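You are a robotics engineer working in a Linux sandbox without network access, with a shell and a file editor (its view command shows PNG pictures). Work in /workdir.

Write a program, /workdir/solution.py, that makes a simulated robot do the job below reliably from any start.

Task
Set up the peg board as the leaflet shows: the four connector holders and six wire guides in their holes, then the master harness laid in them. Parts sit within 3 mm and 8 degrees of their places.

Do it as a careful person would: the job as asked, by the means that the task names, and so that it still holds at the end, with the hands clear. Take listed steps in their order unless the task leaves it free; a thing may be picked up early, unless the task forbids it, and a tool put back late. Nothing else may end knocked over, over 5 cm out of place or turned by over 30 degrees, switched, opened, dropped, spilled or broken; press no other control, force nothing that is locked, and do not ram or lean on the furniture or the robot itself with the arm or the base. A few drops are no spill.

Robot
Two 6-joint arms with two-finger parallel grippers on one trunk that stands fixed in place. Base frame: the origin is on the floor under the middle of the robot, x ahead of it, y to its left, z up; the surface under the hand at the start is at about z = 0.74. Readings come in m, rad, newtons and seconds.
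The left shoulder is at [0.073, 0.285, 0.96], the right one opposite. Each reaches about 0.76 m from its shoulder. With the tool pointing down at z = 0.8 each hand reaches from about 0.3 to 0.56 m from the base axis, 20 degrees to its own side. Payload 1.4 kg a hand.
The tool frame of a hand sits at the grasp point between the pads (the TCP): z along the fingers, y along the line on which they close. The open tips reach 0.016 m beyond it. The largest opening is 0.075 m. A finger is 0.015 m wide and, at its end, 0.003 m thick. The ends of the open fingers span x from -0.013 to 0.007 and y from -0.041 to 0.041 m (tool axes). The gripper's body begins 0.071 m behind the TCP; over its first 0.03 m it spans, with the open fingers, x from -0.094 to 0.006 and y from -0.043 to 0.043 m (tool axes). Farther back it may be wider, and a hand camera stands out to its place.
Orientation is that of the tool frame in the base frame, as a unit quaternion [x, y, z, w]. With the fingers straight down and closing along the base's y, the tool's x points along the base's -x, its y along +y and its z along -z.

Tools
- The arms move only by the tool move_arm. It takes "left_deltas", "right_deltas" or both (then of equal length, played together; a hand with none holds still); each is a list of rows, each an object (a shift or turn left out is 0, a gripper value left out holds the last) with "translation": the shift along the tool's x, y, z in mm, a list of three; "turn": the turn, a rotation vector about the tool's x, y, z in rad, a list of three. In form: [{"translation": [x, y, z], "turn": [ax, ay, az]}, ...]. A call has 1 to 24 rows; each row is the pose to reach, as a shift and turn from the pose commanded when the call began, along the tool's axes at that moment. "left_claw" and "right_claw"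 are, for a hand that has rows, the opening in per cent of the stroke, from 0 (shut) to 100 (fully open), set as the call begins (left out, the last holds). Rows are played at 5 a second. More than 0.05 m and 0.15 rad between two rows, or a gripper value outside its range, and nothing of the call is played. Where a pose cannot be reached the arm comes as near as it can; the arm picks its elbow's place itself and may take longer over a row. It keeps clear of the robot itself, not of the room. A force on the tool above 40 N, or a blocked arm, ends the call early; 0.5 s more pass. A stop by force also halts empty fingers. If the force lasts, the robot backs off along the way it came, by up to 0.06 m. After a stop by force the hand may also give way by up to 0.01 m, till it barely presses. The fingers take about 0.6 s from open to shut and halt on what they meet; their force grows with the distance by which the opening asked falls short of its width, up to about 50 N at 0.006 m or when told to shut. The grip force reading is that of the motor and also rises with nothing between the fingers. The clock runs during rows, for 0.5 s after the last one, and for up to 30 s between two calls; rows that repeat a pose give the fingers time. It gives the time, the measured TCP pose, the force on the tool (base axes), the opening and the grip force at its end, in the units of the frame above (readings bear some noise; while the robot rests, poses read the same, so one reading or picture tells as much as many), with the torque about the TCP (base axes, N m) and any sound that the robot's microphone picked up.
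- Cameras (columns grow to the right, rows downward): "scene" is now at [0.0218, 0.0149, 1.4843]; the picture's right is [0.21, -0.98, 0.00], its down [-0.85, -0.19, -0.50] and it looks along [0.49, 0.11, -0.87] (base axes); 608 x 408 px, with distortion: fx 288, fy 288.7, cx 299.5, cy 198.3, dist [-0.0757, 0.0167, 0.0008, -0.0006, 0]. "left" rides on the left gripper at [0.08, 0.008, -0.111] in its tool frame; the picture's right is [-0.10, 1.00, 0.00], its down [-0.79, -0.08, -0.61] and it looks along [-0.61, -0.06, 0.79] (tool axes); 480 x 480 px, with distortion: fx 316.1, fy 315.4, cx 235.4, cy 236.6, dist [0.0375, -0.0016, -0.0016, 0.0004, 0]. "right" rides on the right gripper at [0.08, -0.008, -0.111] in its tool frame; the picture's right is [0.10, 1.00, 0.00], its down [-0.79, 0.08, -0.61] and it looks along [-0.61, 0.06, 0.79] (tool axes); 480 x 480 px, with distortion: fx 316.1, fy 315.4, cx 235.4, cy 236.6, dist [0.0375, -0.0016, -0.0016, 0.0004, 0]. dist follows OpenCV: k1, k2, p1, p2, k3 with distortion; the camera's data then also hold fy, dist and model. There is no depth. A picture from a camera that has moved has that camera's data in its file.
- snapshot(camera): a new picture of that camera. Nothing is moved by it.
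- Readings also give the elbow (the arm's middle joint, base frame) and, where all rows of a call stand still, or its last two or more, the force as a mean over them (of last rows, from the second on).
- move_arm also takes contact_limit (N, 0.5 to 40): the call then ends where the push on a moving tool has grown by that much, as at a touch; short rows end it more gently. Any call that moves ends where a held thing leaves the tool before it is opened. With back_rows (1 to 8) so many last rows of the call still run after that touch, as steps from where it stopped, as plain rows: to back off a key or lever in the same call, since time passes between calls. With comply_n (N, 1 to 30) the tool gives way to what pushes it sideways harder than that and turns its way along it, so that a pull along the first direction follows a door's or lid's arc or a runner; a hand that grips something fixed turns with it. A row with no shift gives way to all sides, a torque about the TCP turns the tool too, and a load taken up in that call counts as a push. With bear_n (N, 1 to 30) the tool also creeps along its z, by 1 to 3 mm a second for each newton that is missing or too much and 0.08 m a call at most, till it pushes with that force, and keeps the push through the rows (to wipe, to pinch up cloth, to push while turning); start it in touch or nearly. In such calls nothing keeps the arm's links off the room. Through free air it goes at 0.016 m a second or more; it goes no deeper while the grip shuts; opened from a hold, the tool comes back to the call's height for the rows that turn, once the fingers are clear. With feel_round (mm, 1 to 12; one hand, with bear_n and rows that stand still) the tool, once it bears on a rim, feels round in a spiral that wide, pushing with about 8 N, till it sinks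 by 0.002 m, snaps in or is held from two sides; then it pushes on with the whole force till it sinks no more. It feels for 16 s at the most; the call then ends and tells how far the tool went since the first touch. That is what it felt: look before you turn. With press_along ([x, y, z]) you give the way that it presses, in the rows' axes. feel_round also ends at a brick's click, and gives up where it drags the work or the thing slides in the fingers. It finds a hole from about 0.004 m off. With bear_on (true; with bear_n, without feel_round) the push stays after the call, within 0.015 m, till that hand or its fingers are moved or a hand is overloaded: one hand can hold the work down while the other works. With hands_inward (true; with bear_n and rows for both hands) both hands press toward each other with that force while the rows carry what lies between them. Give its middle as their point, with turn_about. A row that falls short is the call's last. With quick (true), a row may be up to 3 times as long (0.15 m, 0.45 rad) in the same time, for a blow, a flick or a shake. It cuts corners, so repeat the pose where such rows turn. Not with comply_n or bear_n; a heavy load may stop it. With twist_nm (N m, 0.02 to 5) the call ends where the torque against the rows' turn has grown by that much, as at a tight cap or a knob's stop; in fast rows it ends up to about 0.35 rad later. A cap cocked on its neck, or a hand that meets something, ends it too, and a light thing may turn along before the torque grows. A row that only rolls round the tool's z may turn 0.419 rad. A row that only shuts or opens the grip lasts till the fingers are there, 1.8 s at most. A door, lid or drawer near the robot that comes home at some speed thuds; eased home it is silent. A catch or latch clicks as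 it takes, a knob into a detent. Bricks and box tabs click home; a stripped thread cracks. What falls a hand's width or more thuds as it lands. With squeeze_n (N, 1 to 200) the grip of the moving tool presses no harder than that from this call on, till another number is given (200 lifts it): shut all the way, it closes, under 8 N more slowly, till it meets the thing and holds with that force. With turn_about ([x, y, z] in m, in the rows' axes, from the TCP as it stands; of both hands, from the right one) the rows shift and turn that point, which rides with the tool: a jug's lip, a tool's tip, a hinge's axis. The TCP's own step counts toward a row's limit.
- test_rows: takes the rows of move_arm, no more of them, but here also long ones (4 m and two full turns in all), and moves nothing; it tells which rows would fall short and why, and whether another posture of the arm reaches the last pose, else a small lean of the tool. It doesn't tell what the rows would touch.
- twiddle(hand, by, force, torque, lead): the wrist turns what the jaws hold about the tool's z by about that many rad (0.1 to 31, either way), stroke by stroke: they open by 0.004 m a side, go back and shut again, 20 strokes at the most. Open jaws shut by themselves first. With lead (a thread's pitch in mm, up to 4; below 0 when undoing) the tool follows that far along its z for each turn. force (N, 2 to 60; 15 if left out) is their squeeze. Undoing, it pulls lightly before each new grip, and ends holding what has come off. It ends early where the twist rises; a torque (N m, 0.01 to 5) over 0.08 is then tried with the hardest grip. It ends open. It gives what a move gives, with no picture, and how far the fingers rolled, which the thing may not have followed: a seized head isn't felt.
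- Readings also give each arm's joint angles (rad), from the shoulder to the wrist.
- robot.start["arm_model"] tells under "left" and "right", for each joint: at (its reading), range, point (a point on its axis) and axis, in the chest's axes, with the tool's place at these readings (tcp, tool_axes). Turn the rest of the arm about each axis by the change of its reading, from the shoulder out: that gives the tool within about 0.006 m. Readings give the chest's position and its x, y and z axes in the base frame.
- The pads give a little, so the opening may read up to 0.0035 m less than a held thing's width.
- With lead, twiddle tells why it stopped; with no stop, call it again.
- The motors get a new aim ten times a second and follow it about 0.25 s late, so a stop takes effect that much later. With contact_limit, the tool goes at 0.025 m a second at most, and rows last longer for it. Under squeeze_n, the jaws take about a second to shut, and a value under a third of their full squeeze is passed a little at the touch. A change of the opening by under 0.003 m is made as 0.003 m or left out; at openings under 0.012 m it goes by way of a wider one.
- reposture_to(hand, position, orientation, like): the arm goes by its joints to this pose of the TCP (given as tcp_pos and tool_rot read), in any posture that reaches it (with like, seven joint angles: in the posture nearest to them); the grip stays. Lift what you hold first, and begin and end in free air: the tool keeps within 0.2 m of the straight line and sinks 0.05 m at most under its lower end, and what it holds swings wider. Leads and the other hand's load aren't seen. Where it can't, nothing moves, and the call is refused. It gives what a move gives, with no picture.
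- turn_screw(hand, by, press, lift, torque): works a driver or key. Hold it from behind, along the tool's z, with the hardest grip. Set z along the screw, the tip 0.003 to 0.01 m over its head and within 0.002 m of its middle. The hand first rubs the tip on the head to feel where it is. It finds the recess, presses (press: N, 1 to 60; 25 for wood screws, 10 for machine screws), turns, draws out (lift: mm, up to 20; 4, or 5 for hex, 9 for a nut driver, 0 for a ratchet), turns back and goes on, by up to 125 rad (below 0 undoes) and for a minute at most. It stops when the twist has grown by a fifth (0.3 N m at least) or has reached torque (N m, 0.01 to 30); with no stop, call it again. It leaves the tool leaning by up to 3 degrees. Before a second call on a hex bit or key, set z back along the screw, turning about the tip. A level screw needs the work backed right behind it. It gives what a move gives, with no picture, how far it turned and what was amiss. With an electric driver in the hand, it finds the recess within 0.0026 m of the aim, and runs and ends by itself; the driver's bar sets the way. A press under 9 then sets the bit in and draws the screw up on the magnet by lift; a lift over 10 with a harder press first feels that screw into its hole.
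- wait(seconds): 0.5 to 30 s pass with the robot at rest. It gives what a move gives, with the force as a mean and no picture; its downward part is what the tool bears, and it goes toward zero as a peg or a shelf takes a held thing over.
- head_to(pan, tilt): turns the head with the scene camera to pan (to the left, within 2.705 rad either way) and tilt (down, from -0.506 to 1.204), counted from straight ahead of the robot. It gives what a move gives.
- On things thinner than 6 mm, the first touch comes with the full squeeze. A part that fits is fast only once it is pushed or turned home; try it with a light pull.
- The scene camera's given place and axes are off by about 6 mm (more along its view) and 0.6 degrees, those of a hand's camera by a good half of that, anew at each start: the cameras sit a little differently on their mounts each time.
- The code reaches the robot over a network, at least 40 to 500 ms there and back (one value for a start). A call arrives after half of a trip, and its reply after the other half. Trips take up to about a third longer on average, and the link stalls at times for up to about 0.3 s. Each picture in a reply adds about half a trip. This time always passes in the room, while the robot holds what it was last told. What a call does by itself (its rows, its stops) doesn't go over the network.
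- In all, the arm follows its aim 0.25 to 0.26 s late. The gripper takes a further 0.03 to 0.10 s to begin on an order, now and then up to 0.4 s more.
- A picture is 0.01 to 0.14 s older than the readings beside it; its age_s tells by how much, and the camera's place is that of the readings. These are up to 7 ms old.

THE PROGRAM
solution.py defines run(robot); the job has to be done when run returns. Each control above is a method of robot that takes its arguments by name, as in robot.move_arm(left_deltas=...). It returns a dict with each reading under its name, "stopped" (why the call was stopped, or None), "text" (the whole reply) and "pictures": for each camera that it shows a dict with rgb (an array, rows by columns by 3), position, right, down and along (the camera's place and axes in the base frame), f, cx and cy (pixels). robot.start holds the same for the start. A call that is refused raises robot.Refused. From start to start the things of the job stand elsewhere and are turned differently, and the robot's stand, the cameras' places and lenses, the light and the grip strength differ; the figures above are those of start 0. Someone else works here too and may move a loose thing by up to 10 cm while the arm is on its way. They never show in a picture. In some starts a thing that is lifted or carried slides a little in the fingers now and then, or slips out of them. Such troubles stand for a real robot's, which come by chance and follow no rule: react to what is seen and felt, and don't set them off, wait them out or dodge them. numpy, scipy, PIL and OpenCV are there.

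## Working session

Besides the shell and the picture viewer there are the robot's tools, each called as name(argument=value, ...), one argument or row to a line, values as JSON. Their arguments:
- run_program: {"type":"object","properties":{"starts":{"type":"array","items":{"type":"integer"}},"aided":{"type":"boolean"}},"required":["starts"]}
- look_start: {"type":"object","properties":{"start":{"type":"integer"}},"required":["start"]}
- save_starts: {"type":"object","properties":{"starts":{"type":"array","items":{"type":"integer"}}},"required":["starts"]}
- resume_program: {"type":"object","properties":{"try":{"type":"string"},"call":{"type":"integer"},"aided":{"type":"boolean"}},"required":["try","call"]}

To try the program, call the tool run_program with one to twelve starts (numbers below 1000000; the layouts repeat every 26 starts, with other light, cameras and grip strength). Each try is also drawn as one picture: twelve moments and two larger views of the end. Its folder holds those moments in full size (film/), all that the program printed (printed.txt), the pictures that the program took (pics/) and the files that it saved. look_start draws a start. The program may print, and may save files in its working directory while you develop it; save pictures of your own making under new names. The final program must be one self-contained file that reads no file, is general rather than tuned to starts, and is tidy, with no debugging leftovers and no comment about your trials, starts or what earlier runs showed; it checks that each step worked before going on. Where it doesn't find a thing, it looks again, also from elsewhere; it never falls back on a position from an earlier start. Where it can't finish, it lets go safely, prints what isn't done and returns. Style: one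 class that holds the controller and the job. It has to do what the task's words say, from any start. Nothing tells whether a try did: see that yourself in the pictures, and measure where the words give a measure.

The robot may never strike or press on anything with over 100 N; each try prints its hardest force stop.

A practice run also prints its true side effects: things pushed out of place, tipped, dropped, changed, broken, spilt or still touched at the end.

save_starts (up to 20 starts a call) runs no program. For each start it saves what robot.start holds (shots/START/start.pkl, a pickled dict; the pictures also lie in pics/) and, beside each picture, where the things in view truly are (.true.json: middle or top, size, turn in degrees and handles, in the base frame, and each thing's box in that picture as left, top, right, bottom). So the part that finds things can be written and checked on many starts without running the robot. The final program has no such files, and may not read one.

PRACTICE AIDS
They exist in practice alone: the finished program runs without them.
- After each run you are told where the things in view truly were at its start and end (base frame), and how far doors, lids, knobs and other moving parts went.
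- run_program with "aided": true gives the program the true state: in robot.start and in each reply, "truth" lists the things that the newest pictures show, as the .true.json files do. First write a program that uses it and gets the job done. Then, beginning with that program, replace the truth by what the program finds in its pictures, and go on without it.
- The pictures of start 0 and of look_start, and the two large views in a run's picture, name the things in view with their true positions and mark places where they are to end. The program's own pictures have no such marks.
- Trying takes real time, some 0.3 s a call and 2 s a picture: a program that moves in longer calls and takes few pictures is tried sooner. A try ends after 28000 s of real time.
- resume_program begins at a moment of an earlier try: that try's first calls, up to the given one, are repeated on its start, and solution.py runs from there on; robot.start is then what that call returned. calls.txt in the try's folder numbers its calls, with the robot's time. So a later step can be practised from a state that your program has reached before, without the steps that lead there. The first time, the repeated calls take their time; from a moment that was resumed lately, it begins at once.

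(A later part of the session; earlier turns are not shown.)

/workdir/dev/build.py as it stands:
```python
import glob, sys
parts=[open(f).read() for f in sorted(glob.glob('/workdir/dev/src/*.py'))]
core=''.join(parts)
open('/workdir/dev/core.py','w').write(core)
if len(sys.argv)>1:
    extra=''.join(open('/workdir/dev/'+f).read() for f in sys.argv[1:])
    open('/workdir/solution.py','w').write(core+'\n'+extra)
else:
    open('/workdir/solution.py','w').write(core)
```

```bash
cd /workdir/dev; ls; cmp final_v3.py /workdir/solution.py && echo same; wc -l /workdir/solution.py; diff -r src_old9 src
```

```text
__pycache__
bench.py
build.py
cal.py
cal2.py
cal3.py
cal4.py
core.py
core_pre_tidy.py
drop.py
ds.py
dv.py
ed.py
eq.py
eqc.py
exp1.py
exp2.py
exp3.py
exp4.py
exp5.py
exp6.py
exp7.py
final_v1.py
final_v2.py
final_v3.py
fr.py
fr2.py
fr3.py
k0.py
kin.py
lint.py
plot.py
rec.py
rp.py
sm.sh
spy.py
src
src_old1
src_old2
src_old3
src_old4
src_old5
src_old6
src_old7
src_old8
src_old9
st.py
t1.py
t10.py
t11.py
t12.py
t13.py
t2.py
t20.py
t21.py
t22.py
t23.py
t24.py
t25.py
t26.py
t27.py
t28.py
t3.py
t30.py
t31.py
t32.py
t33.py
t34.py
t35.py
t36.py
t37.py
t38.py
t39.py
t4.py
t40.py
t41.py
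t42.py
t43.py
t44.py
t45.py
t46.py
t47.py
t48.py
t5.py
t50.py
t51.py
t52.py
t6.py
t60.py
t61.py
t62.py
t63.py
t64.py
t65.py
t66.py
t67.py
t68.py
t69.py
t7.py
t70.py
t71.py
t72.py
t73.py
t74.py
t75.py
t76.py
t77.py
t78.py
t79.py
t8.py
t80.py
t81.py
t82.py
t83.py
t84.py
t9.py
tidy1.py
tidy2.py
tp.py
util.py
same
2024 /workdir/solution.py
diff -r src_old9/00_head.py src/00_head.py
58a59,61
> # A thing that lies nearer to the bench's open front than the first x, in the board's frame, is lifted to the second.
> BRINK, INLAND = -0.115, -0.07
> 
diff -r src_old9/35_handle.py src/35_handle.py
50c50
<         self.withdraw(hand, rise)
---
>         self.lift(hand, rise)
51a52,63
> 
>     def lift(self, hand, rise):
>         """Lifts the held thing; near the bench's open front it goes inwards too, so as not to hang over the edge."""
>         tool, blocks = self.tool(hand), self.obstacles()
>         x = carry(invert(self.board) @ tool, self.load())[:, 0].mean()
>         for first, share in box((0.012, 0.025, 0.04, 0.055), (1.0, 0.7, 0.4)) if x < BRINK else ():
>             goals = shifted(tool, np.linspace(first * EZ, rise * EZ + share * (INLAND - x) * self.board[:3, 0], 16))
>             postures = self.joints_for(hand, goals)
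>             if joint_room(postures).min() > 0.02 and self.room(hand, postures, blocks).min() > 0.007:
>                 self.glide(hand, goals[0], goals[-1], pace=0.01)
>                 return
>         self.withdraw(hand, rise)
```

```bash
cd /workdir/dev; export OMP_NUM_THREADS=1 OPENBLAS_NUM_THREADS=1; cat src/00_head.py src/35_handle.py
```

```text
"""Sets up the harness peg board: four connector holders, six wire guides, then the master harness.

All places are kept in a world frame that is tied to the board. The board's holes serve as a
calibration target for the arms, parts are found by fitting their shapes to the hand cameras'
pictures, and a grasp planner turns lying parts upright, by way of a spare hole where needed.
"""
import itertools

import cv2
import numpy as np
from numpy.lib.stride_tricks import sliding_window_view
from scipy.spatial import ConvexHull, cKDTree
from scipy.spatial.transform import Rotation

cv2.setNumThreads(1)

HANDS = ("right", "left")
SIDE = {"right": 1.0, "left": -1.0}
EY, EZ = np.eye(3)[1:]
DOWN = np.diag([-1.0, 1.0, -1.0])

# The arm: joint ranges, the TCP as seen from the wrist's centre, and the posture out of the way.
JOINT_LOW = np.array([-1.9, -1.535, 0.035, -1.535, 0.035, -2.059])
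JOINT_HIGH = np.array([1.9, 2.059, 3.054, 1.535, 3.106, 2.059])
JOINT_USUAL = np.array([0.0, 0.4, 1.6, 0.9, 1.57, 0.0])
WRIST_TO_TCP = np.array([0.044, 0.0, 0.1663])
PARKED = np.array([-1.15, -0.05, 1.7, 1.3, np.pi / 2, 0.0])

# Towards a straight elbow the arm falls short of its readings, the more so the farther the wrist's zero is off.
STRAIGHT_ELBOW = np.arctan2(0.06, 0.245)
REACH_LOSS = 0.215

# How far a joint's command has to lead it, unloaded and for each N m; its least step; what its travel counts.
FRICTION_LEAD = np.array([0.005, 0.0065, 0.0015, 0.0085, 0.0105, 0.01])
LOAD_LEAD = np.array([0.0, 0.0018, 0.0023, 0.011, 0.007, 0.0])
LEAD_BIAS = np.array([0.0, -0.002, -0.002, 0.0, 0.0, 0.0])
JOINT_STEP = np.array([0.0007, 0.0006, 0.0006, 0.001, 0.001, 0.002])
JOINT_WEIGHT = np.array([1.5, 1.5, 1.5, 1.0, 1.0, 0.6])

# The gripper: its stroke, how much the pads give, and the tips that its camera sees.
FULL_OPENING = 0.075
PAD_GIVE = 0.0007
OPEN_FINGERTIPS = np.array([[0.0063, -0.039, 0.0144], [0.0063, 0.039, 0.0144]])

# The head's pan and tilt for a picture of the bench, and those from which it looks again.
HEAD_POSES = ((-0.15, 1.05), (0.3, 1.1), (-0.5, 0.95))

# Spread of the arm's unknown errors: joint zeros, camera mount, arm base, sag, play, gear ratio.
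CALIBRATION_SPREAD = np.r_[0.01, 0.015, 0.015, 0.04, 0.04, 0.04, [0.015] * 3, [0.004] * 3,
                           [0.015] * 3, [0.012] * 3, 1e-6, 0.0012, 0.0008, 0.006, 0.004, 0.002,
                           0.002, 0.001, 0.0007, 0.0007, 0.0007, 0.0007, [0.004] * 6]
CALIBRATION_MEAN = np.r_[np.zeros(18), 0.0, 0.001, 0.0, 0.01, 0.001, 0.001,
                         -0.0036, -0.001, -0.0002, -0.0008, -0.001, -0.001, np.zeros(6)]

# The gaps between an open finger and the thing, the wider one preferred; the height from which travel is free.
FINGER_GAPS = (0.007, 0.004)
FREE_HEIGHT = 0.822

# A thing that lies nearer to the bench's open front than the first x, in the board's frame, is lifted to the second.
BRINK, INLAND = -0.115, -0.07

# The fingers dip this much deeper round a cable than their clearance from the bench would let them.
CABLE_DIP = 0.0012

# Where a peg is tried, one place after the other: offsets from its hole along and across the fingers' pads.
SEARCH_PATTERN = 0.001 * np.array([[-0.4, 0], [-2.1, 0], [1.5, 0], [-0.4, 1.5], [-0.4, -1.5], [-3.7, 0], [3.1, 0]])

# The job is given up after so many setbacks or seconds.
MOST_SETBACKS = 30
MOST_SECONDS = 6000

# The board: its holes are named by column letter and row number, as printed on it.
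BENCH_Z = 0.739
BOARD_Z = 0.76
PITCH = 0.05
HOLE_NAMES = [c + r for r in "12345" for c in "ABCDEFG"]
HOLE_GRID = np.array([[(r - 2) * PITCH, (3 - c) * PITCH, 0.0] for r in range(5) for c in range(7)])


def unit(v):
    v = np.asarray(v, float)
    return v / np.maximum(np.linalg.norm(v, axis=-1, keepdims=True), 1e-12)


def turn(vector):
    """Rotation matrices of rotation vectors."""
    vector = np.array(vector, float)
    return Rotation.from_rotvec(vector.reshape(-1, 3)).as_matrix().reshape(vector.shape[:-1] + (3, 3))


def turn_vector(matrix):
    matrix = np.array(matrix, float)
    return Rotation.from_matrix(matrix.reshape(-1, 3, 3)).as_rotvec().reshape(matrix.shape[:-2] + (3,))


def about(axis, angle):
    """Rotation matrices about the coordinate axis with this index."""
    angle = np.asarray(angle, float)
    i, j = (axis + 1) % 3, (axis + 2) % 3
    out = np.zeros(angle.shape + (3, 3))
    out[..., axis, axis] = 1.0
    out[..., i, i] = out[..., j, j] = np.cos(angle)
    out[..., j, i] = np.sin(angle)
    out[..., i, j] = -out[..., j, i]
    return out


def frame(position=(0.0, 0.0, 0.0), rotation=np.eye(3)):
    """Poses as 4 by 4 matrices."""
    position, rotation = np.asarray(position, float), np.asarray(rotation, float)
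    out = np.zeros(np.broadcast_shapes(position.shape[:-1], rotation.shape[:-2]) + (4, 4))
    out[..., :3, :3], out[..., :3, 3], out[..., 3, 3] = rotation, position, 1.0
    return out


def invert(pose):
    back = np.swapaxes(pose[..., :3, :3], -1, -2)
    return frame(-(back @ pose[..., :3, 3:])[..., 0], back)


def nudge(step):
    """The pose of a step given as rotation vector and shift."""
    step = np.asarray(step, float)
    return frame(step[..., 3:], turn(step[..., :3]))


def step_between(a, b):
    """The step, in the axes of pose a, that leads to pose b."""
    delta = invert(a) @ b
    return np.concatenate([turn_vector(delta[..., :3, :3]), delta[..., :3, 3]], -1)


def carry(pose, points):
    """Points given in the frame of a pose (or of each of several), in the outer frame."""
    return np.asarray(points) @ np.swapaxes(pose[..., :3, :3], -1, -2) + pose[..., None, :3, 3]


def shifted(pose, shift):
    return frame(shift) @ pose


def level_fit(model, seen):
    """The level pose that carries the model's points nearest to the seen ones."""
    a, b = (model - model.mean(0)) * [1, 1, 0], seen - seen.mean(0)
    rotation = about(2, np.arctan2(np.cross(a, b)[:, 2].sum(), (a * b).sum()))
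    return frame(seen.mean(0) - rotation @ model.mean(0), rotation)


def arm_chain(hand, q):
    """Tool pose, and a point on and the direction of each joint's axis, at joint angles q."""
    q, side = np.asarray(q, float), SIDE[hand]
    plane = about(2, side * q[..., 0])
    upper = plane @ about(1, q[..., 1])
    fore = upper @ about(1, q[..., 2] - np.pi / 2)
    wrist = fore @ about(1, q[..., 3] - np.pi / 2)
    tool = wrist @ about(0, side * (np.pi / 2 - q[..., 4])) @ about(2, -side * q[..., 5]) @ DOWN
    root = np.array([0.06, -0.3 * side, 0.96]) + 0.0 * plane[..., 0]
    shoulder = root + 0.02 * plane[..., 0]
    elbow = shoulder + 0.264 * upper[..., 2]
    knuckle = elbow + fore @ [0.245, 0.0, 0.06]
    centre = knuckle - 0.074 * wrist[..., 2]
    points = np.stack([root, shoulder, elbow, knuckle, centre, centre], -2)
    across = plane[..., 1]
    axes = np.stack([side * plane[..., 2], across, across, across, -side * wrist[..., 0], side * tool[..., 2]], -2)
    return frame(centre + tool @ WRIST_TO_TCP, tool), points, axes


def arm_jacobian(hand, q):
    tool, points, axes = arm_chain(hand, q)
    return np.vstack([np.cross(axes, tool[:3, 3] - points).T, axes.T])


def arm_joints(hand, tool):
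    """Joint angles, elbow up, for tool poses; beyond the reach the elbow's angle leaves its range."""
    side, rotation = SIDE[hand], tool[..., :3, :3]
    centre = tool[..., :3, 3] - rotation @ WRIST_TO_TCP - [0.06, -0.3 * side, 0.96]
    heading = np.arctan2(centre[..., 1], centre[..., 0])
    local = about(2, -heading) @ rotation
    sway = np.arcsin(np.clip(-local[..., 1, 2], -1, 1))
    pitch = np.arctan2(-local[..., 0, 2], -local[..., 2, 2])
    rest = about(0, sway) @ about(1, -pitch) @ local @ DOWN
    roll = -np.arctan2(rest[..., 1, 0], rest[..., 0, 0])
    out = np.hypot(centre[..., 0], centre[..., 1]) - 0.02 + 0.074 * np.sin(pitch)
    up = centre[..., 2] + 0.074 * np.cos(pitch)
    upper, fore = 0.264, np.hypot(0.245, 0.06)
    cosine = (out ** 2 + up ** 2 - upper ** 2 - fore ** 2) / (2 * upper * fore)
    bend = np.arccos(np.clip(cosine, -1, 1))
    q1 = np.arctan2(out, up) - np.arctan2(fore * np.sin(bend), upper + fore * np.cos(bend))
    q2 = bend + STRAIGHT_ELBOW
    q3 = (pitch - q1 - q2) % (2 * np.pi) - np.pi
    return np.stack([side * heading, q1, np.where(cosine > 1, -1.0, q2), q3, np.pi / 2 + side * sway, side * roll], -1)


def joint_room(q):
    """How far postures are from the joints' limits and from a stretched elbow, in rad."""
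    room = np.minimum(q - JOINT_LOW, JOINT_HIGH - q).min(-1)
    return np.minimum(room, (q[..., 2] - 0.4) / 2)


def joint_loads(tool, points, axes):
    """The torque that the arm's weight puts on each joint."""
    p = np.moveaxis(points, -2, 0)
    masses = [(1, 1.4, (p[1] + p[2]) / 2), (2, 1.0, (p[2] + p[3]) / 2), (3, 0.45, (p[3] + p[4]) / 2),
              (4, 0.4, p[4]), (5, 0.7, carry(tool, [[-0.035, 0.0, -0.09]])[..., 0, :])]
    loads = np.zeros(points.shape[:-1])
    for link, mass, centre in masses:
        lever = centre[..., None, :] - points
        torque = 9.81 * mass * (lever[..., 0] * axes[..., 1] - lever[..., 1] * axes[..., 0])
        loads += torque * (np.arange(6) <= link)
    return loads


def camera_mount(hand):
    """The hand camera's pose in the tool's frame, as it is built."""
    side = SIDE[hand]
    along = unit([-0.6091, 0.0597 * side, 0.7909])
    right = unit([0.0975 * side, 0.9952, 0.0])
    down = unit(np.cross(along, right))
    return frame([0.0804, -0.008 * side, -0.111], np.array([np.cross(down, along), down, along]).T)


def calibrated_tool(hand, q, drive, errors):
    """Where the tool truly is at joint readings q, with the joints driven in directions drive."""
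    zero, base, sag, play, ratio = (errors[..., i:i + 6] for i in (0, 12, 18, 24, 30))
    true_q = q + zero + sag * joint_loads(*arm_chain(hand, q)) + play * drive + ratio * (q - JOINT_USUAL)
    tool, points, _ = arm_chain(hand, true_q)
    shortfall = REACH_LOSS * (zero[..., 3] * np.cos(q[..., 0])) ** 2 / ((q[..., 2] - STRAIGHT_ELBOW) ** 2 + 0.04)
    tool = shifted(tool, shortfall[..., None] * unit(points[..., 1, :] - points[..., 3, :]))
    pivot = frame([0.4, -0.1 * SIDE[hand], BOARD_Z])
    return pivot @ nudge(base) @ invert(pivot) @ tool


def calibrated_mount(hand, errors):
    return camera_mount(hand) @ nudge(errors[..., 6:12])


def project(lens, points):
    """Pixels of points that are given in the camera's frame."""
    depth = np.maximum(points[..., 2], 0.01)
    x, y = points[..., 0] / depth, points[..., 1] / depth
    k1, k2, p1, p2 = lens["dist"][:4]
    r2 = np.minimum(x * x + y * y, 3.0)
    gain = 1 + k1 * r2 + k2 * r2 * r2
    return np.stack([lens["f"] * (x * gain + 2 * p1 * x * y + p2 * (r2 + 2 * x * x)) + lens["cx"],
                     lens["fy"] * (y * gain + p1 * (r2 + 2 * y * y) + 2 * p2 * x * y) + lens["cy"]], -1)


def pixels_of(view, points):
    return project(view, carry(invert(view["pose"]), points))


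def sight_lines(lens, pixels):
    """Directions, in the camera's frame, in which these pixels look."""
    matrix = np.array([[lens["f"], 0, lens["cx"]], [0, lens["fy"], lens["cy"]], [0, 0, 1.0]])
    flat = cv2.undistortPoints(np.array(pixels, float).reshape(-1, 1, 2), matrix, np.array(lens["dist"], float))
    return np.c_[flat.reshape(-1, 2), np.ones(len(flat))]


def points_at_height(view, pixels, height):
    lines = sight_lines(view, pixels) @ view["pose"][:3, :3].T
    origin = view["pose"][:3, 3]
    return origin + lines * ((height - origin[2]) / np.minimum(lines[:, 2], -1e-3))[:, None]


def sample(image, pixels):
    """Values of a picture at fractional pixels; pixels has the shape (rows, columns, 2)."""
    return cv2.remap(image, np.ascontiguousarray(pixels, np.float32), None, cv2.INTER_LINEAR,
                     borderMode=cv2.BORDER_REPLICATE)

    # ---------------------------------------------------------------- taking and placing

    def confirm(self, hand, thing, doubt):
        """Looks whether a thing is still where it was; gives its pose, and that pose as the arm has to take it.

        A thing that has been found again after failed tries needs to show less of its outline.
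        """
        view, pose = self.look(hand), thing["pose"]
        lean = 0.002 if tilt(pose) < 0.02 else 0.03
        axes, spin = frame(middle(thing["kind"], pose)), 0.01 if thing is self.harness else 0.04
        pose, share = self.refit(thing, pose, [view], axes, (lean, lean, spin, *doubt))
        if share < np.interp(len(thing["failed"]), (1, 3), (0.4, 0.26)):
            self.note(thing, None)
            raise RuntimeError("the %s %s is not where it was" % (thing["colour"], thing["kind"]))
        return pose, self.tool(hand) @ invert(view["tool"]) @ pose

    def take(self, thing, hand, grasp, target):
        """Picks a thing up with this hand and grasp, to bring it to the target."""
        kind, origin = thing["kind"], thing["pose"]
        square = {name: column[[grasp]] for name, column in GRASPS[kind].items()}
        costs, gaps = self.pick_costs(hand, thing, square)[..., 0]
        skew, gap, width = SKEWS[costs.argmin()], gaps[costs.argmin()], square["width"][0]
        grip, span = (skewed(square, skew)[name][0] for name in ("pose", "width"))
        rise = FREE_HEIGHT - lowest(kind, origin)
        thing["moves"] += 1
        thing["failed"].append(grasp)
        self.use(hand)
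        self.opening[hand] = FULL_OPENING
        self.hover(hand, origin @ grip, rise)
        thing["pose"], pose = self.confirm(hand, thing, (0.003, 0.003, 0.001))
        self.set_opening(hand, span + 2 * gap)
        self.glide(hand, shifted(pose @ grip, 0.04 * way_out(pose @ grip)), pace=0.012, learn=True)
        thing["pose"], pose = self.confirm(hand, thing, (0.002, 0.002, 0.001))
        tool = shifted(pose @ grip, -CABLE_DIP * EZ * (thing is self.harness))
        self.settle(hand, shifted(tool, 0.025 * way_out(tool)), 0.0015)
        if np.linalg.norm(self.glide(hand, tool, pace=0.005)[3:]) > 0.0015:
            self.glide(hand, tool, pace=0.005)
        error = step_between(self.tool(hand), pose @ grip) * [0, 1, 0, 1, 0, 1]
        self.set_opening(hand, 0.0)
        excess = self.width(hand) + PAD_GIVE - width
        if not -0.0025 < excess < span - width + 0.0025:
            self.set_opening(hand, span + 2 * gap)
            self.note(thing, None)
            raise RuntimeError("the fingers did not get the %s %s" % (thing["colour"], kind))
        grip = skewed(square, skew * np.clip(excess / (span - width + 1e-6), 0, 1))["pose"][0]
        self.held = {"thing": thing, "hand": hand, "in hand": nudge(error) @ invert(grip), "share": 0.0,
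                     "askew": np.linalg.norm(skew), "origin": thing["pose"], "target": target, "tries": 0}
        thing.update(pose=None, seat=None, failed=[])
        self.lift(hand, rise)
        self.check_hold(hand)

    def lift(self, hand, rise):
        """Lifts the held thing; near the bench's open front it goes inwards too, so as not to hang over the edge."""
        tool, blocks = self.tool(hand), self.obstacles()
        x = carry(invert(self.board) @ tool, self.load())[:, 0].mean()
        for first, share in box((0.012, 0.025, 0.04, 0.055), (1.0, 0.7, 0.4)) if x < BRINK else ():
            goals = shifted(tool, np.linspace(first * EZ, rise * EZ + share * (INLAND - x) * self.board[:3, 0], 16))
            postures = self.joints_for(hand, goals)
            if joint_room(postures).min() > 0.02 and self.room(hand, postures, blocks).min() > 0.007:
                self.glide(hand, goals[0], goals[-1], pace=0.01)
                return
        self.withdraw(hand, rise)

    def check_hold(self, hand):
        """Looks how the held thing sits in the fingers; gives its pose in the tool's frame as the arm reckons it."""
        held, thing = self.held, self.held["thing"]
        if self.width(hand) < 0.002:
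            self.held = None
            raise RuntimeError("the %s %s has slipped out" % (thing["colour"], thing["kind"]))
        view = self.look(hand)
        tool, scale = view["tool"], 0.3 if thing is self.harness else 1.0
        start, spread = tool @ held["in hand"], (0.01, 0.025 * scale, 0.01 * scale, 0.001, 0.0004, 0.001)
        pose, share = self.refit(thing, start, [view], tool, spread, (5, 3, 2, 2))
        if share < max(0.75, held["share"] - 0.05):
            fall, twist = -way_out(tool), 0.035 + 0.5 * held["askew"]
            slides = [shifted(tool @ frame(rotation=about(1, pitch)) @ held["in hand"], drop * fall)
                      for drop, pitch in box((0.0, 0.006, 0.012), scale * np.array([0.0, -0.3, 0.3]))]
            spread = twist, 0.2, twist, 0.006, 0.02 * twist, 0.006
            fits = [self.refit(thing, slid, [view], tool, spread, (12, 9, 7, 5, 3, 2, 2)) for slid in slides]
            sizes = [np.linalg.norm(step_between(start, fit[0]).reshape(2, 3), axis=1) for fit in fits]
            gains = [fit[1] - share - size @ [0.8, 10.0] for fit, size in zip(fits, sizes)]
            if max(gains) > 0.07:
                pose, share = fits[np.argmax(gains)]
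        held.update({"in hand": invert(tool) @ pose, "share": share})
        return invert(self.tool(hand)) @ pose

    def choose_place(self, hand):
        """The best place for the held thing as it sits in the fingers now, and the gap to open by there."""
        held, thing, kind = self.held, self.held["thing"], self.held["thing"]["kind"]
        blocks, best = self.obstacles(), (np.inf, None, None)
        grasps = {"pose": invert(held["in hand"])[None], "width": np.array([self.width(hand) + PAD_GIVE]),
                  "cost": np.zeros(1)}
        seats = self.vacant(thing, list(self.goals(thing).values()), blocks, 0.001)
        choices = [likenesses(kind, held["target"]), seats] if held["tries"] <= 3 else []
        choices += [self.vacant(thing, self.spare_holes(thing), blocks), likenesses(kind, held["origin"]),
                    self.vacant(thing, self.resting_places(thing), blocks)]
        for slack, poses in itertools.product((1.0, 2.5), choices):
            for pose in poses:
                costs, gaps = self.grasp_costs(hand, kind, pose, grasps, blocks, slack=slack)
                best = min(best, (costs[0], pose, gaps[0]), key=lambda entry: entry[0])
            if best[1] is not None and (held["tries"] <= 5 or self.random.random() < 0.5):
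                break
        if best[1] is None:
            raise RuntimeError("there is no place for the %s %s" % (thing["colour"], kind))
        return best[1:]

    def put(self):
        """Brings the held thing to its place, lets go of it and looks how it sits."""
        hand, thing, kind = self.held["hand"], self.held["thing"], self.held["thing"]["kind"]
        self.held["tries"] += 1
        target = None
        for _ in range(3):
            place, gap = self.choose_place(hand)
            if target is not None and np.allclose(place, target):
                break
            target, rise = place, FREE_HEIGHT - lowest(kind, place)
            self.hover(hand, target @ invert(self.held["in hand"]), rise)
            self.check_hold(hand)
        in_hole = tilt(target) < 0.01 and abs(target[2, 3] - BOARD_Z) < 0.003 and thing is not self.harness
        if in_hole:
            self.insert(hand, target)
        else:
            self.lay(hand, target)
        self.relax(hand)
        self.set_opening(hand, self.width(hand) + PAD_GIVE + 2 * gap)
        self.held, thing["pose"], self.inspected = None, target, False
        self.withdraw(hand, rise)
        self.set_opening(hand, FULL_OPENING)
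        if in_hole:
            self.note(thing, self.confirm(hand, thing, (0.001, 0.001, 0.0015))[0])
        else:
            thing["rough"] = True

    def approach(self, hand, target, height):
        """Brings the held thing to this height over its target and looks how it is held there."""
        before = self.held["in hand"]
        self.glide(hand, shifted(target, height * EZ) @ invert(before), pace=0.012, learn=True)
        grip = self.check_hold(hand)
        if np.linalg.norm(step_between(before, self.held["in hand"]) * np.repeat([0.04, 1.0], 3)) > 0.005:
            raise RuntimeError("the %s has slid in the fingers" % self.held["thing"]["kind"])
        return grip

    def lay(self, hand, target):
        """Lowers the held thing until it rests at the target."""
        lengthwise = target[:3, 0] * (self.held["thing"] is self.harness)
        for offset in (0.0, 0.0025, -0.0025):
            grip, aim = self.approach(hand, target, 0.034), shifted(target, offset * lengthwise)
            for height in (0.031, 0.017):
                self.settle(hand, shifted(aim, height * EZ) @ invert(grip), 0.0015, lever=0.15)
            self.glide(hand, shifted(aim, -0.003 * EZ) @ invert(grip), pace=0.004)
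            if (self.tool(hand) @ grip)[2, 3] < target[2, 3] + 0.003:
                return
        raise RuntimeError("the %s does not go down into its place" % self.held["thing"]["kind"])

    def insert(self, hand, target):
        """Puts the held part's peg into the hole at the target; where it misses, it tries close beside."""
        for offset in SEARCH_PATTERN:
            grip = self.approach(hand, target, PEG_LENGTH + 0.011)
            across = unit(self.tool(hand)[:3, 1] * [1, 1, 0])
            aim, tip = shifted(target, offset @ [np.cross(across, EZ), across]), carry(grip, PEG_TIP)
            self.glide(hand, shifted(aim, (PEG_LENGTH + 0.005) * EZ) @ invert(grip), learn=True)
            self.land(hand, tip, aim[:3, 3] - 0.0005 * EZ)
            for push in (-0.005, 0.005, 0.015, 0.028):
                self.glide(hand, shifted(aim, -push * EZ) @ invert(grip), pace=0.005)
                depth = target[2, 3] - carry(self.tool(hand), tip)[0, 2]
                if depth < (0.002 if push < 0.01 else 0.006) or depth > PEG_LENGTH - 0.001:
                    break
            if depth > 0.008:
                return
            self.relax(hand)
            self.glide(hand, shifted(self.tool(hand), 0.009 * EZ))
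        raise RuntimeError("the peg does not go into its hole")

    def land(self, hand, tip, mouth):
        """Lowers a point of the tool through mouth by the shoulder alone, after lining it up with two other joints.

        The joints' friction spoils any fine motion of all joints at once, but holds those still that are not to move.
        """
        for tries_left in range(6, -1, -1):
            q, point = self.joints(hand), carry(self.tool(hand), tip)[0]
            _, pivots, axes = arm_chain(hand, q)
            slopes = np.cross(axes, point - pivots)
            fall = slopes[1] / slopes[1, 2]
            miss = (mouth - point - fall * (mouth - point)[2])[:2]
            level = (slopes - np.outer(slopes[:, 2], fall))[:, :2]
            if np.abs(miss).max() < 0.0005 or not tries_left:
                break
            pair = max(([3, 4], [2, 4], [3, 0], [2, 0]), key=lambda two: min(np.linalg.svd(level[two])[1][-1], 0.1))
            change = np.linalg.solve(level[pair].T, miss)
            q[pair] += np.clip(change, -0.03, 0.03) * (np.abs(change) * np.linalg.norm(level[pair], axis=1) > 0.0004)
            self.follow(hand, [q], learn=True)
        drop = (mouth[2] - 0.004 - point[2]) / slopes[1, 2]
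        self.follow(hand, q + np.outer([0.35, 0.7, 1.0], np.eye(6)[1] * drop))
```

```bash
cd /workdir/dev; cat src/36_job.py; cat src/30_class.py
```

```text
    # ---------------------------------------------------------------- the job

    def prepare(self):
        """Folds the arms aside, finds the board, and calibrates both arms on it."""
        for hand in HANDS:
            self.take_command(hand)
            self.follow(hand, self.joint_path(hand, [self.joints(hand), PARKED]), rest=2)
        self.find_board()
        scene = self.look("scene")
        self.find_stand(scene)
        self.find_leaflet(scene)
        for hand in HANDS[::-1]:
            self.use(hand)

    def measure(self, thing):
        """Finds the exact pose of a thing that is roughly known."""
        start, thing["rough"] = thing["pose"], False
        if thing is self.harness:
            self.measure_harness(start)
        else:
            spot = middle(thing["kind"], start)
            pose, share, lead = self.identify(thing, spot, self.survey([spot]))
            self.note(thing, pose if share > 0.6 and lead > 0.05 else None)
        if thing["pose"] is None:
            raise RuntimeError("%s is not where it seemed to be" % self.describe([thing]))

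    def inspect(self):
        """Looks from close by whether each part sits in its hole, the right way round."""
        views = self.survey([middle(part["kind"], part["pose"]) for part in self.parts], 2.0)
        for part in self.parts:
            near = self.views_of(middle(part["kind"], part["pose"]), views)
            for view in near:
                self.mark_known(view, part)
            if len(near) >= 2:
                pose, share, lead = self.fit_sides(part, part["pose"], near)
                if share < 0.4 or lead > 0.06:
                    self.note(part, pose if share >= 0.4 else None)
        self.inspected, self.stale = True, any(part["pose"] is None for part in self.parts)

    def cheapest(self, things, goals, depths):
        """The first move, as thing, hand, grasp and target, of the cheapest plan for any of these things; or None."""
        best = np.inf, None
        for most in depths:
            for thing in things:
                cost, move = self.plan(thing, goals(thing), most)
                if move and cost + 0.5 * len(thing["failed"]) < best[0]:
                    best = cost + 0.5 * len(thing["failed"]), (thing, *move)
            if best[0] < 3.5 * most:
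                break
        return best[1]

    def next_move(self):
        """The next move in the leaflet's order: holders, guides, harness. A part in the way is put aside first."""
        pending = self.pending()
        if len(pending) > 1:
            pending = [thing for thing in pending if thing is not self.harness]
        ready = [thing for thing in pending if thing["pose"] is not None and thing["moves"] < 10]
        for kind in dict.fromkeys(thing["kind"] for thing in pending):
            due = [thing for thing in ready if thing["kind"] == kind]
            others = [thing for thing in ready
                      if thing["kind"] != kind and lowest(thing["kind"], thing["pose"]) < BENCH_Z + 0.004
                      and any(np.linalg.norm(thing["pose"][:3, 3] - blocked["pose"][:3, 3]) < 0.1 for blocked in due)]
            for effort in EFFORTS:
                self.least_room, self.skew_count = effort
                move = (self.cheapest(due, lambda thing: list(self.goals(thing).values()), (1, 3))
                        or self.cheapest(others, self.spare_holes, (1, 2)))
                if move:
                    return move
        for thing in ready:
            thing.update(rough=True, failed=[])
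        raise RuntimeError("no way was found for " + self.describe(pending))

    @staticmethod
    def describe(things):
        return ", ".join("the %s %s" % (thing["colour"], thing["kind"]) for thing in things)

    def advance(self):
        """Does the next step of the job."""
        seated = all(part["seat"] is not None for part in self.parts)
        rough = [thing for thing in (self.things if seated else self.parts)
                 if thing["rough"] and thing["pose"] is not None]
        if len(self.calibrated) < len(HANDS):
            self.prepare()
        elif self.held:
            self.put()
        elif self.stale:
            self.take_stock()
        elif seated and not self.inspected and self.harness["moves"] == 0:
            self.inspect()
        elif rough:
            self.measure(rough[0])
        else:
            self.take(*self.next_move())

    def get_clear(self):
        """After a setback, lifts the hands into free air."""
        for hand in HANDS if self.board is not None else ():
            if self.held and self.held["hand"] == hand and self.width(hand) < 0.002:
                self.held = None
            try:
                self.withdraw(hand)
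            except (RuntimeError, self.robot.Refused) as trouble:
                print("The %s hand is not clear: %s" % (hand, trouble))

    def let_go(self):
        """Sets down what is still held, right below the hand, and parks the arms."""
        if self.held:
            hand = self.held["hand"]
            tool, blocks = self.tool(hand), self.obstacles()
            points = np.vstack([gripper_spheres(self.width(hand))[0], self.load()])
            drops = np.arange(0.0, 0.3, 0.002)
            free = clearance(carry(shifted(tool, -drops[:, None] * EZ), points), 0.0, blocks) > 0
            self.glide(hand, shifted(tool, -drops[free.argmin()] * EZ), pace=0.005)
            self.set_opening(hand, self.width(hand) + 2 * FINGER_GAPS[0])
            self.held = None
            self.withdraw(hand)
        for hand in HANDS if self.board is not None else ():
            self.park(hand)

    def pending(self):
        """The things that are not yet where the leaflet wants them."""
        return [thing for thing in self.things if thing["seat"] is None]

    def run(self):
        """Does the job; after a setback it gets clear, looks again and goes on."""
        setbacks = []
        while self.pending() and len(setbacks) < MOST_SETBACKS and self.state["clock"] < MOST_SECONDS:
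            try:
                self.advance()
            except (RuntimeError, ValueError, IndexError, cv2.error, self.robot.Refused) as trouble:
                print("Setback:", trouble)
                setbacks.append(str(trouble))
                self.stale = True
                self.get_clear()
                if setbacks[-8:].count(str(trouble)) == 8:
                    break
        try:
            self.let_go()
        except (RuntimeError, self.robot.Refused) as trouble:
            print("The arms are not parked:", trouble)
        if self.pending():
            print("Not in place:", self.describe(self.pending()))
        else:
            print("The peg board is set up and the harness is laid in.")


def run(robot):
    PegBoardJob(robot).run()


class PegBoardJob:
    """The controller of both arms and the job that they do.

    A step that does not work raises RuntimeError; the job then looks again and plans anew.
    """

    def __init__(self, robot):
        self.robot = robot
        self.state = robot.start
        self.command = {hand: None for hand in HANDS}
        self.opening = {hand: FULL_OPENING for hand in HANDS}
        self.drive = {hand: np.zeros(6) for hand in HANDS}
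        self.bias = {hand: LEAD_BIAS for hand in HANDS}
        self.errors = {hand: CALIBRATION_MEAN.copy() for hand in HANDS}
        self.fixes = {hand: [] for hand in HANDS}
        self.mount = {hand: camera_mount(hand) for hand in HANDS}
        self.fingertips = {}
        self.calibrated = set()
        self.least_room, self.skew_count = EFFORTS[0]
        self.whites = {camera: [] for camera in (*HANDS, "scene")}
        self.random = np.random.default_rng(0)
        self.board = self.stand = self.leaflet = self.held = None
        self.stale, self.inspected = True, False
        kinds = [("guide" if colour == "orange" else "holder", colour) for colour, _, _ in LAYOUT]
        self.things = [dict(kind=kind, colour=colour, pose=None, seat=None, rough=False, moves=0, failed=[])
                       for kind, colour in kinds + [("harness", "master")]]
        self.parts, self.harness = self.things[:-1], self.things[-1]
```

```bash
cd /workdir/dev; export OMP_NUM_THREADS=1 OPENBLAS_NUM_THREADS=1; python3 build.py; cp /workdir/solution.py final_v4.py; cp -r src src_old10; python3 lint.py 2>&1 | grep -E "undefined|globals"; python3 -c "import ast;ast.parse(open('/workdir/solution.py').read());print('ok')"; diff final_v3.py final_v4.py
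```

```text
unused globals ['filling', 'run', 'spins']
undefined attrs set() unused attrs {'__init__', 'run'}
ok
58a59,61
> # A thing that lies nearer to the bench's open front than the first x, in the board's frame, is lifted to the second.
> BRINK, INLAND = -0.115, -0.07
> 
1743c1746
<         self.withdraw(hand, rise)
---
>         self.lift(hand, rise)
1744a1748,1759
> 
>     def lift(self, hand, rise):
>         """Lifts the held thing; near the bench's open front it goes inwards too, so as not to hang over the edge."""
>         tool, blocks = self.tool(hand), self.obstacles()
>         x = carry(invert(self.board) @ tool, self.load())[:, 0].mean()
>         for first, share in box((0.012, 0.025, 0.04, 0.055), (1.0, 0.7, 0.4)) if x < BRINK else ():
>             goals = shifted(tool, np.linspace(first * EZ, rise * EZ + share * (INLAND - x) * self.board[:3, 0], 16))
>             postures = self.joints_for(hand, goals)
>             if joint_room(postures).min() > 0.02 and self.room(hand, postures, blocks).min() > 0.007:
>                 self.glide(hand, goals[0], goals[-1], pace=0.01)
>                 return
>         self.withdraw(hand, rise)
```

```bash
cd /workdir/dev; grep -n -E "\bfilling\b|\bspins\b" /workdir/solution.py
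```

```text
556:def filling(shape, spacing=0.0022):
568:                              for spin in range(spins if tilt % 180 else 1)])
569:             for kind, spins in (("guide", 4), ("holder", 8))}
573:FILLINGS = {kind: filling(SHAPES[kind]) for kind in ATTITUDES}
```

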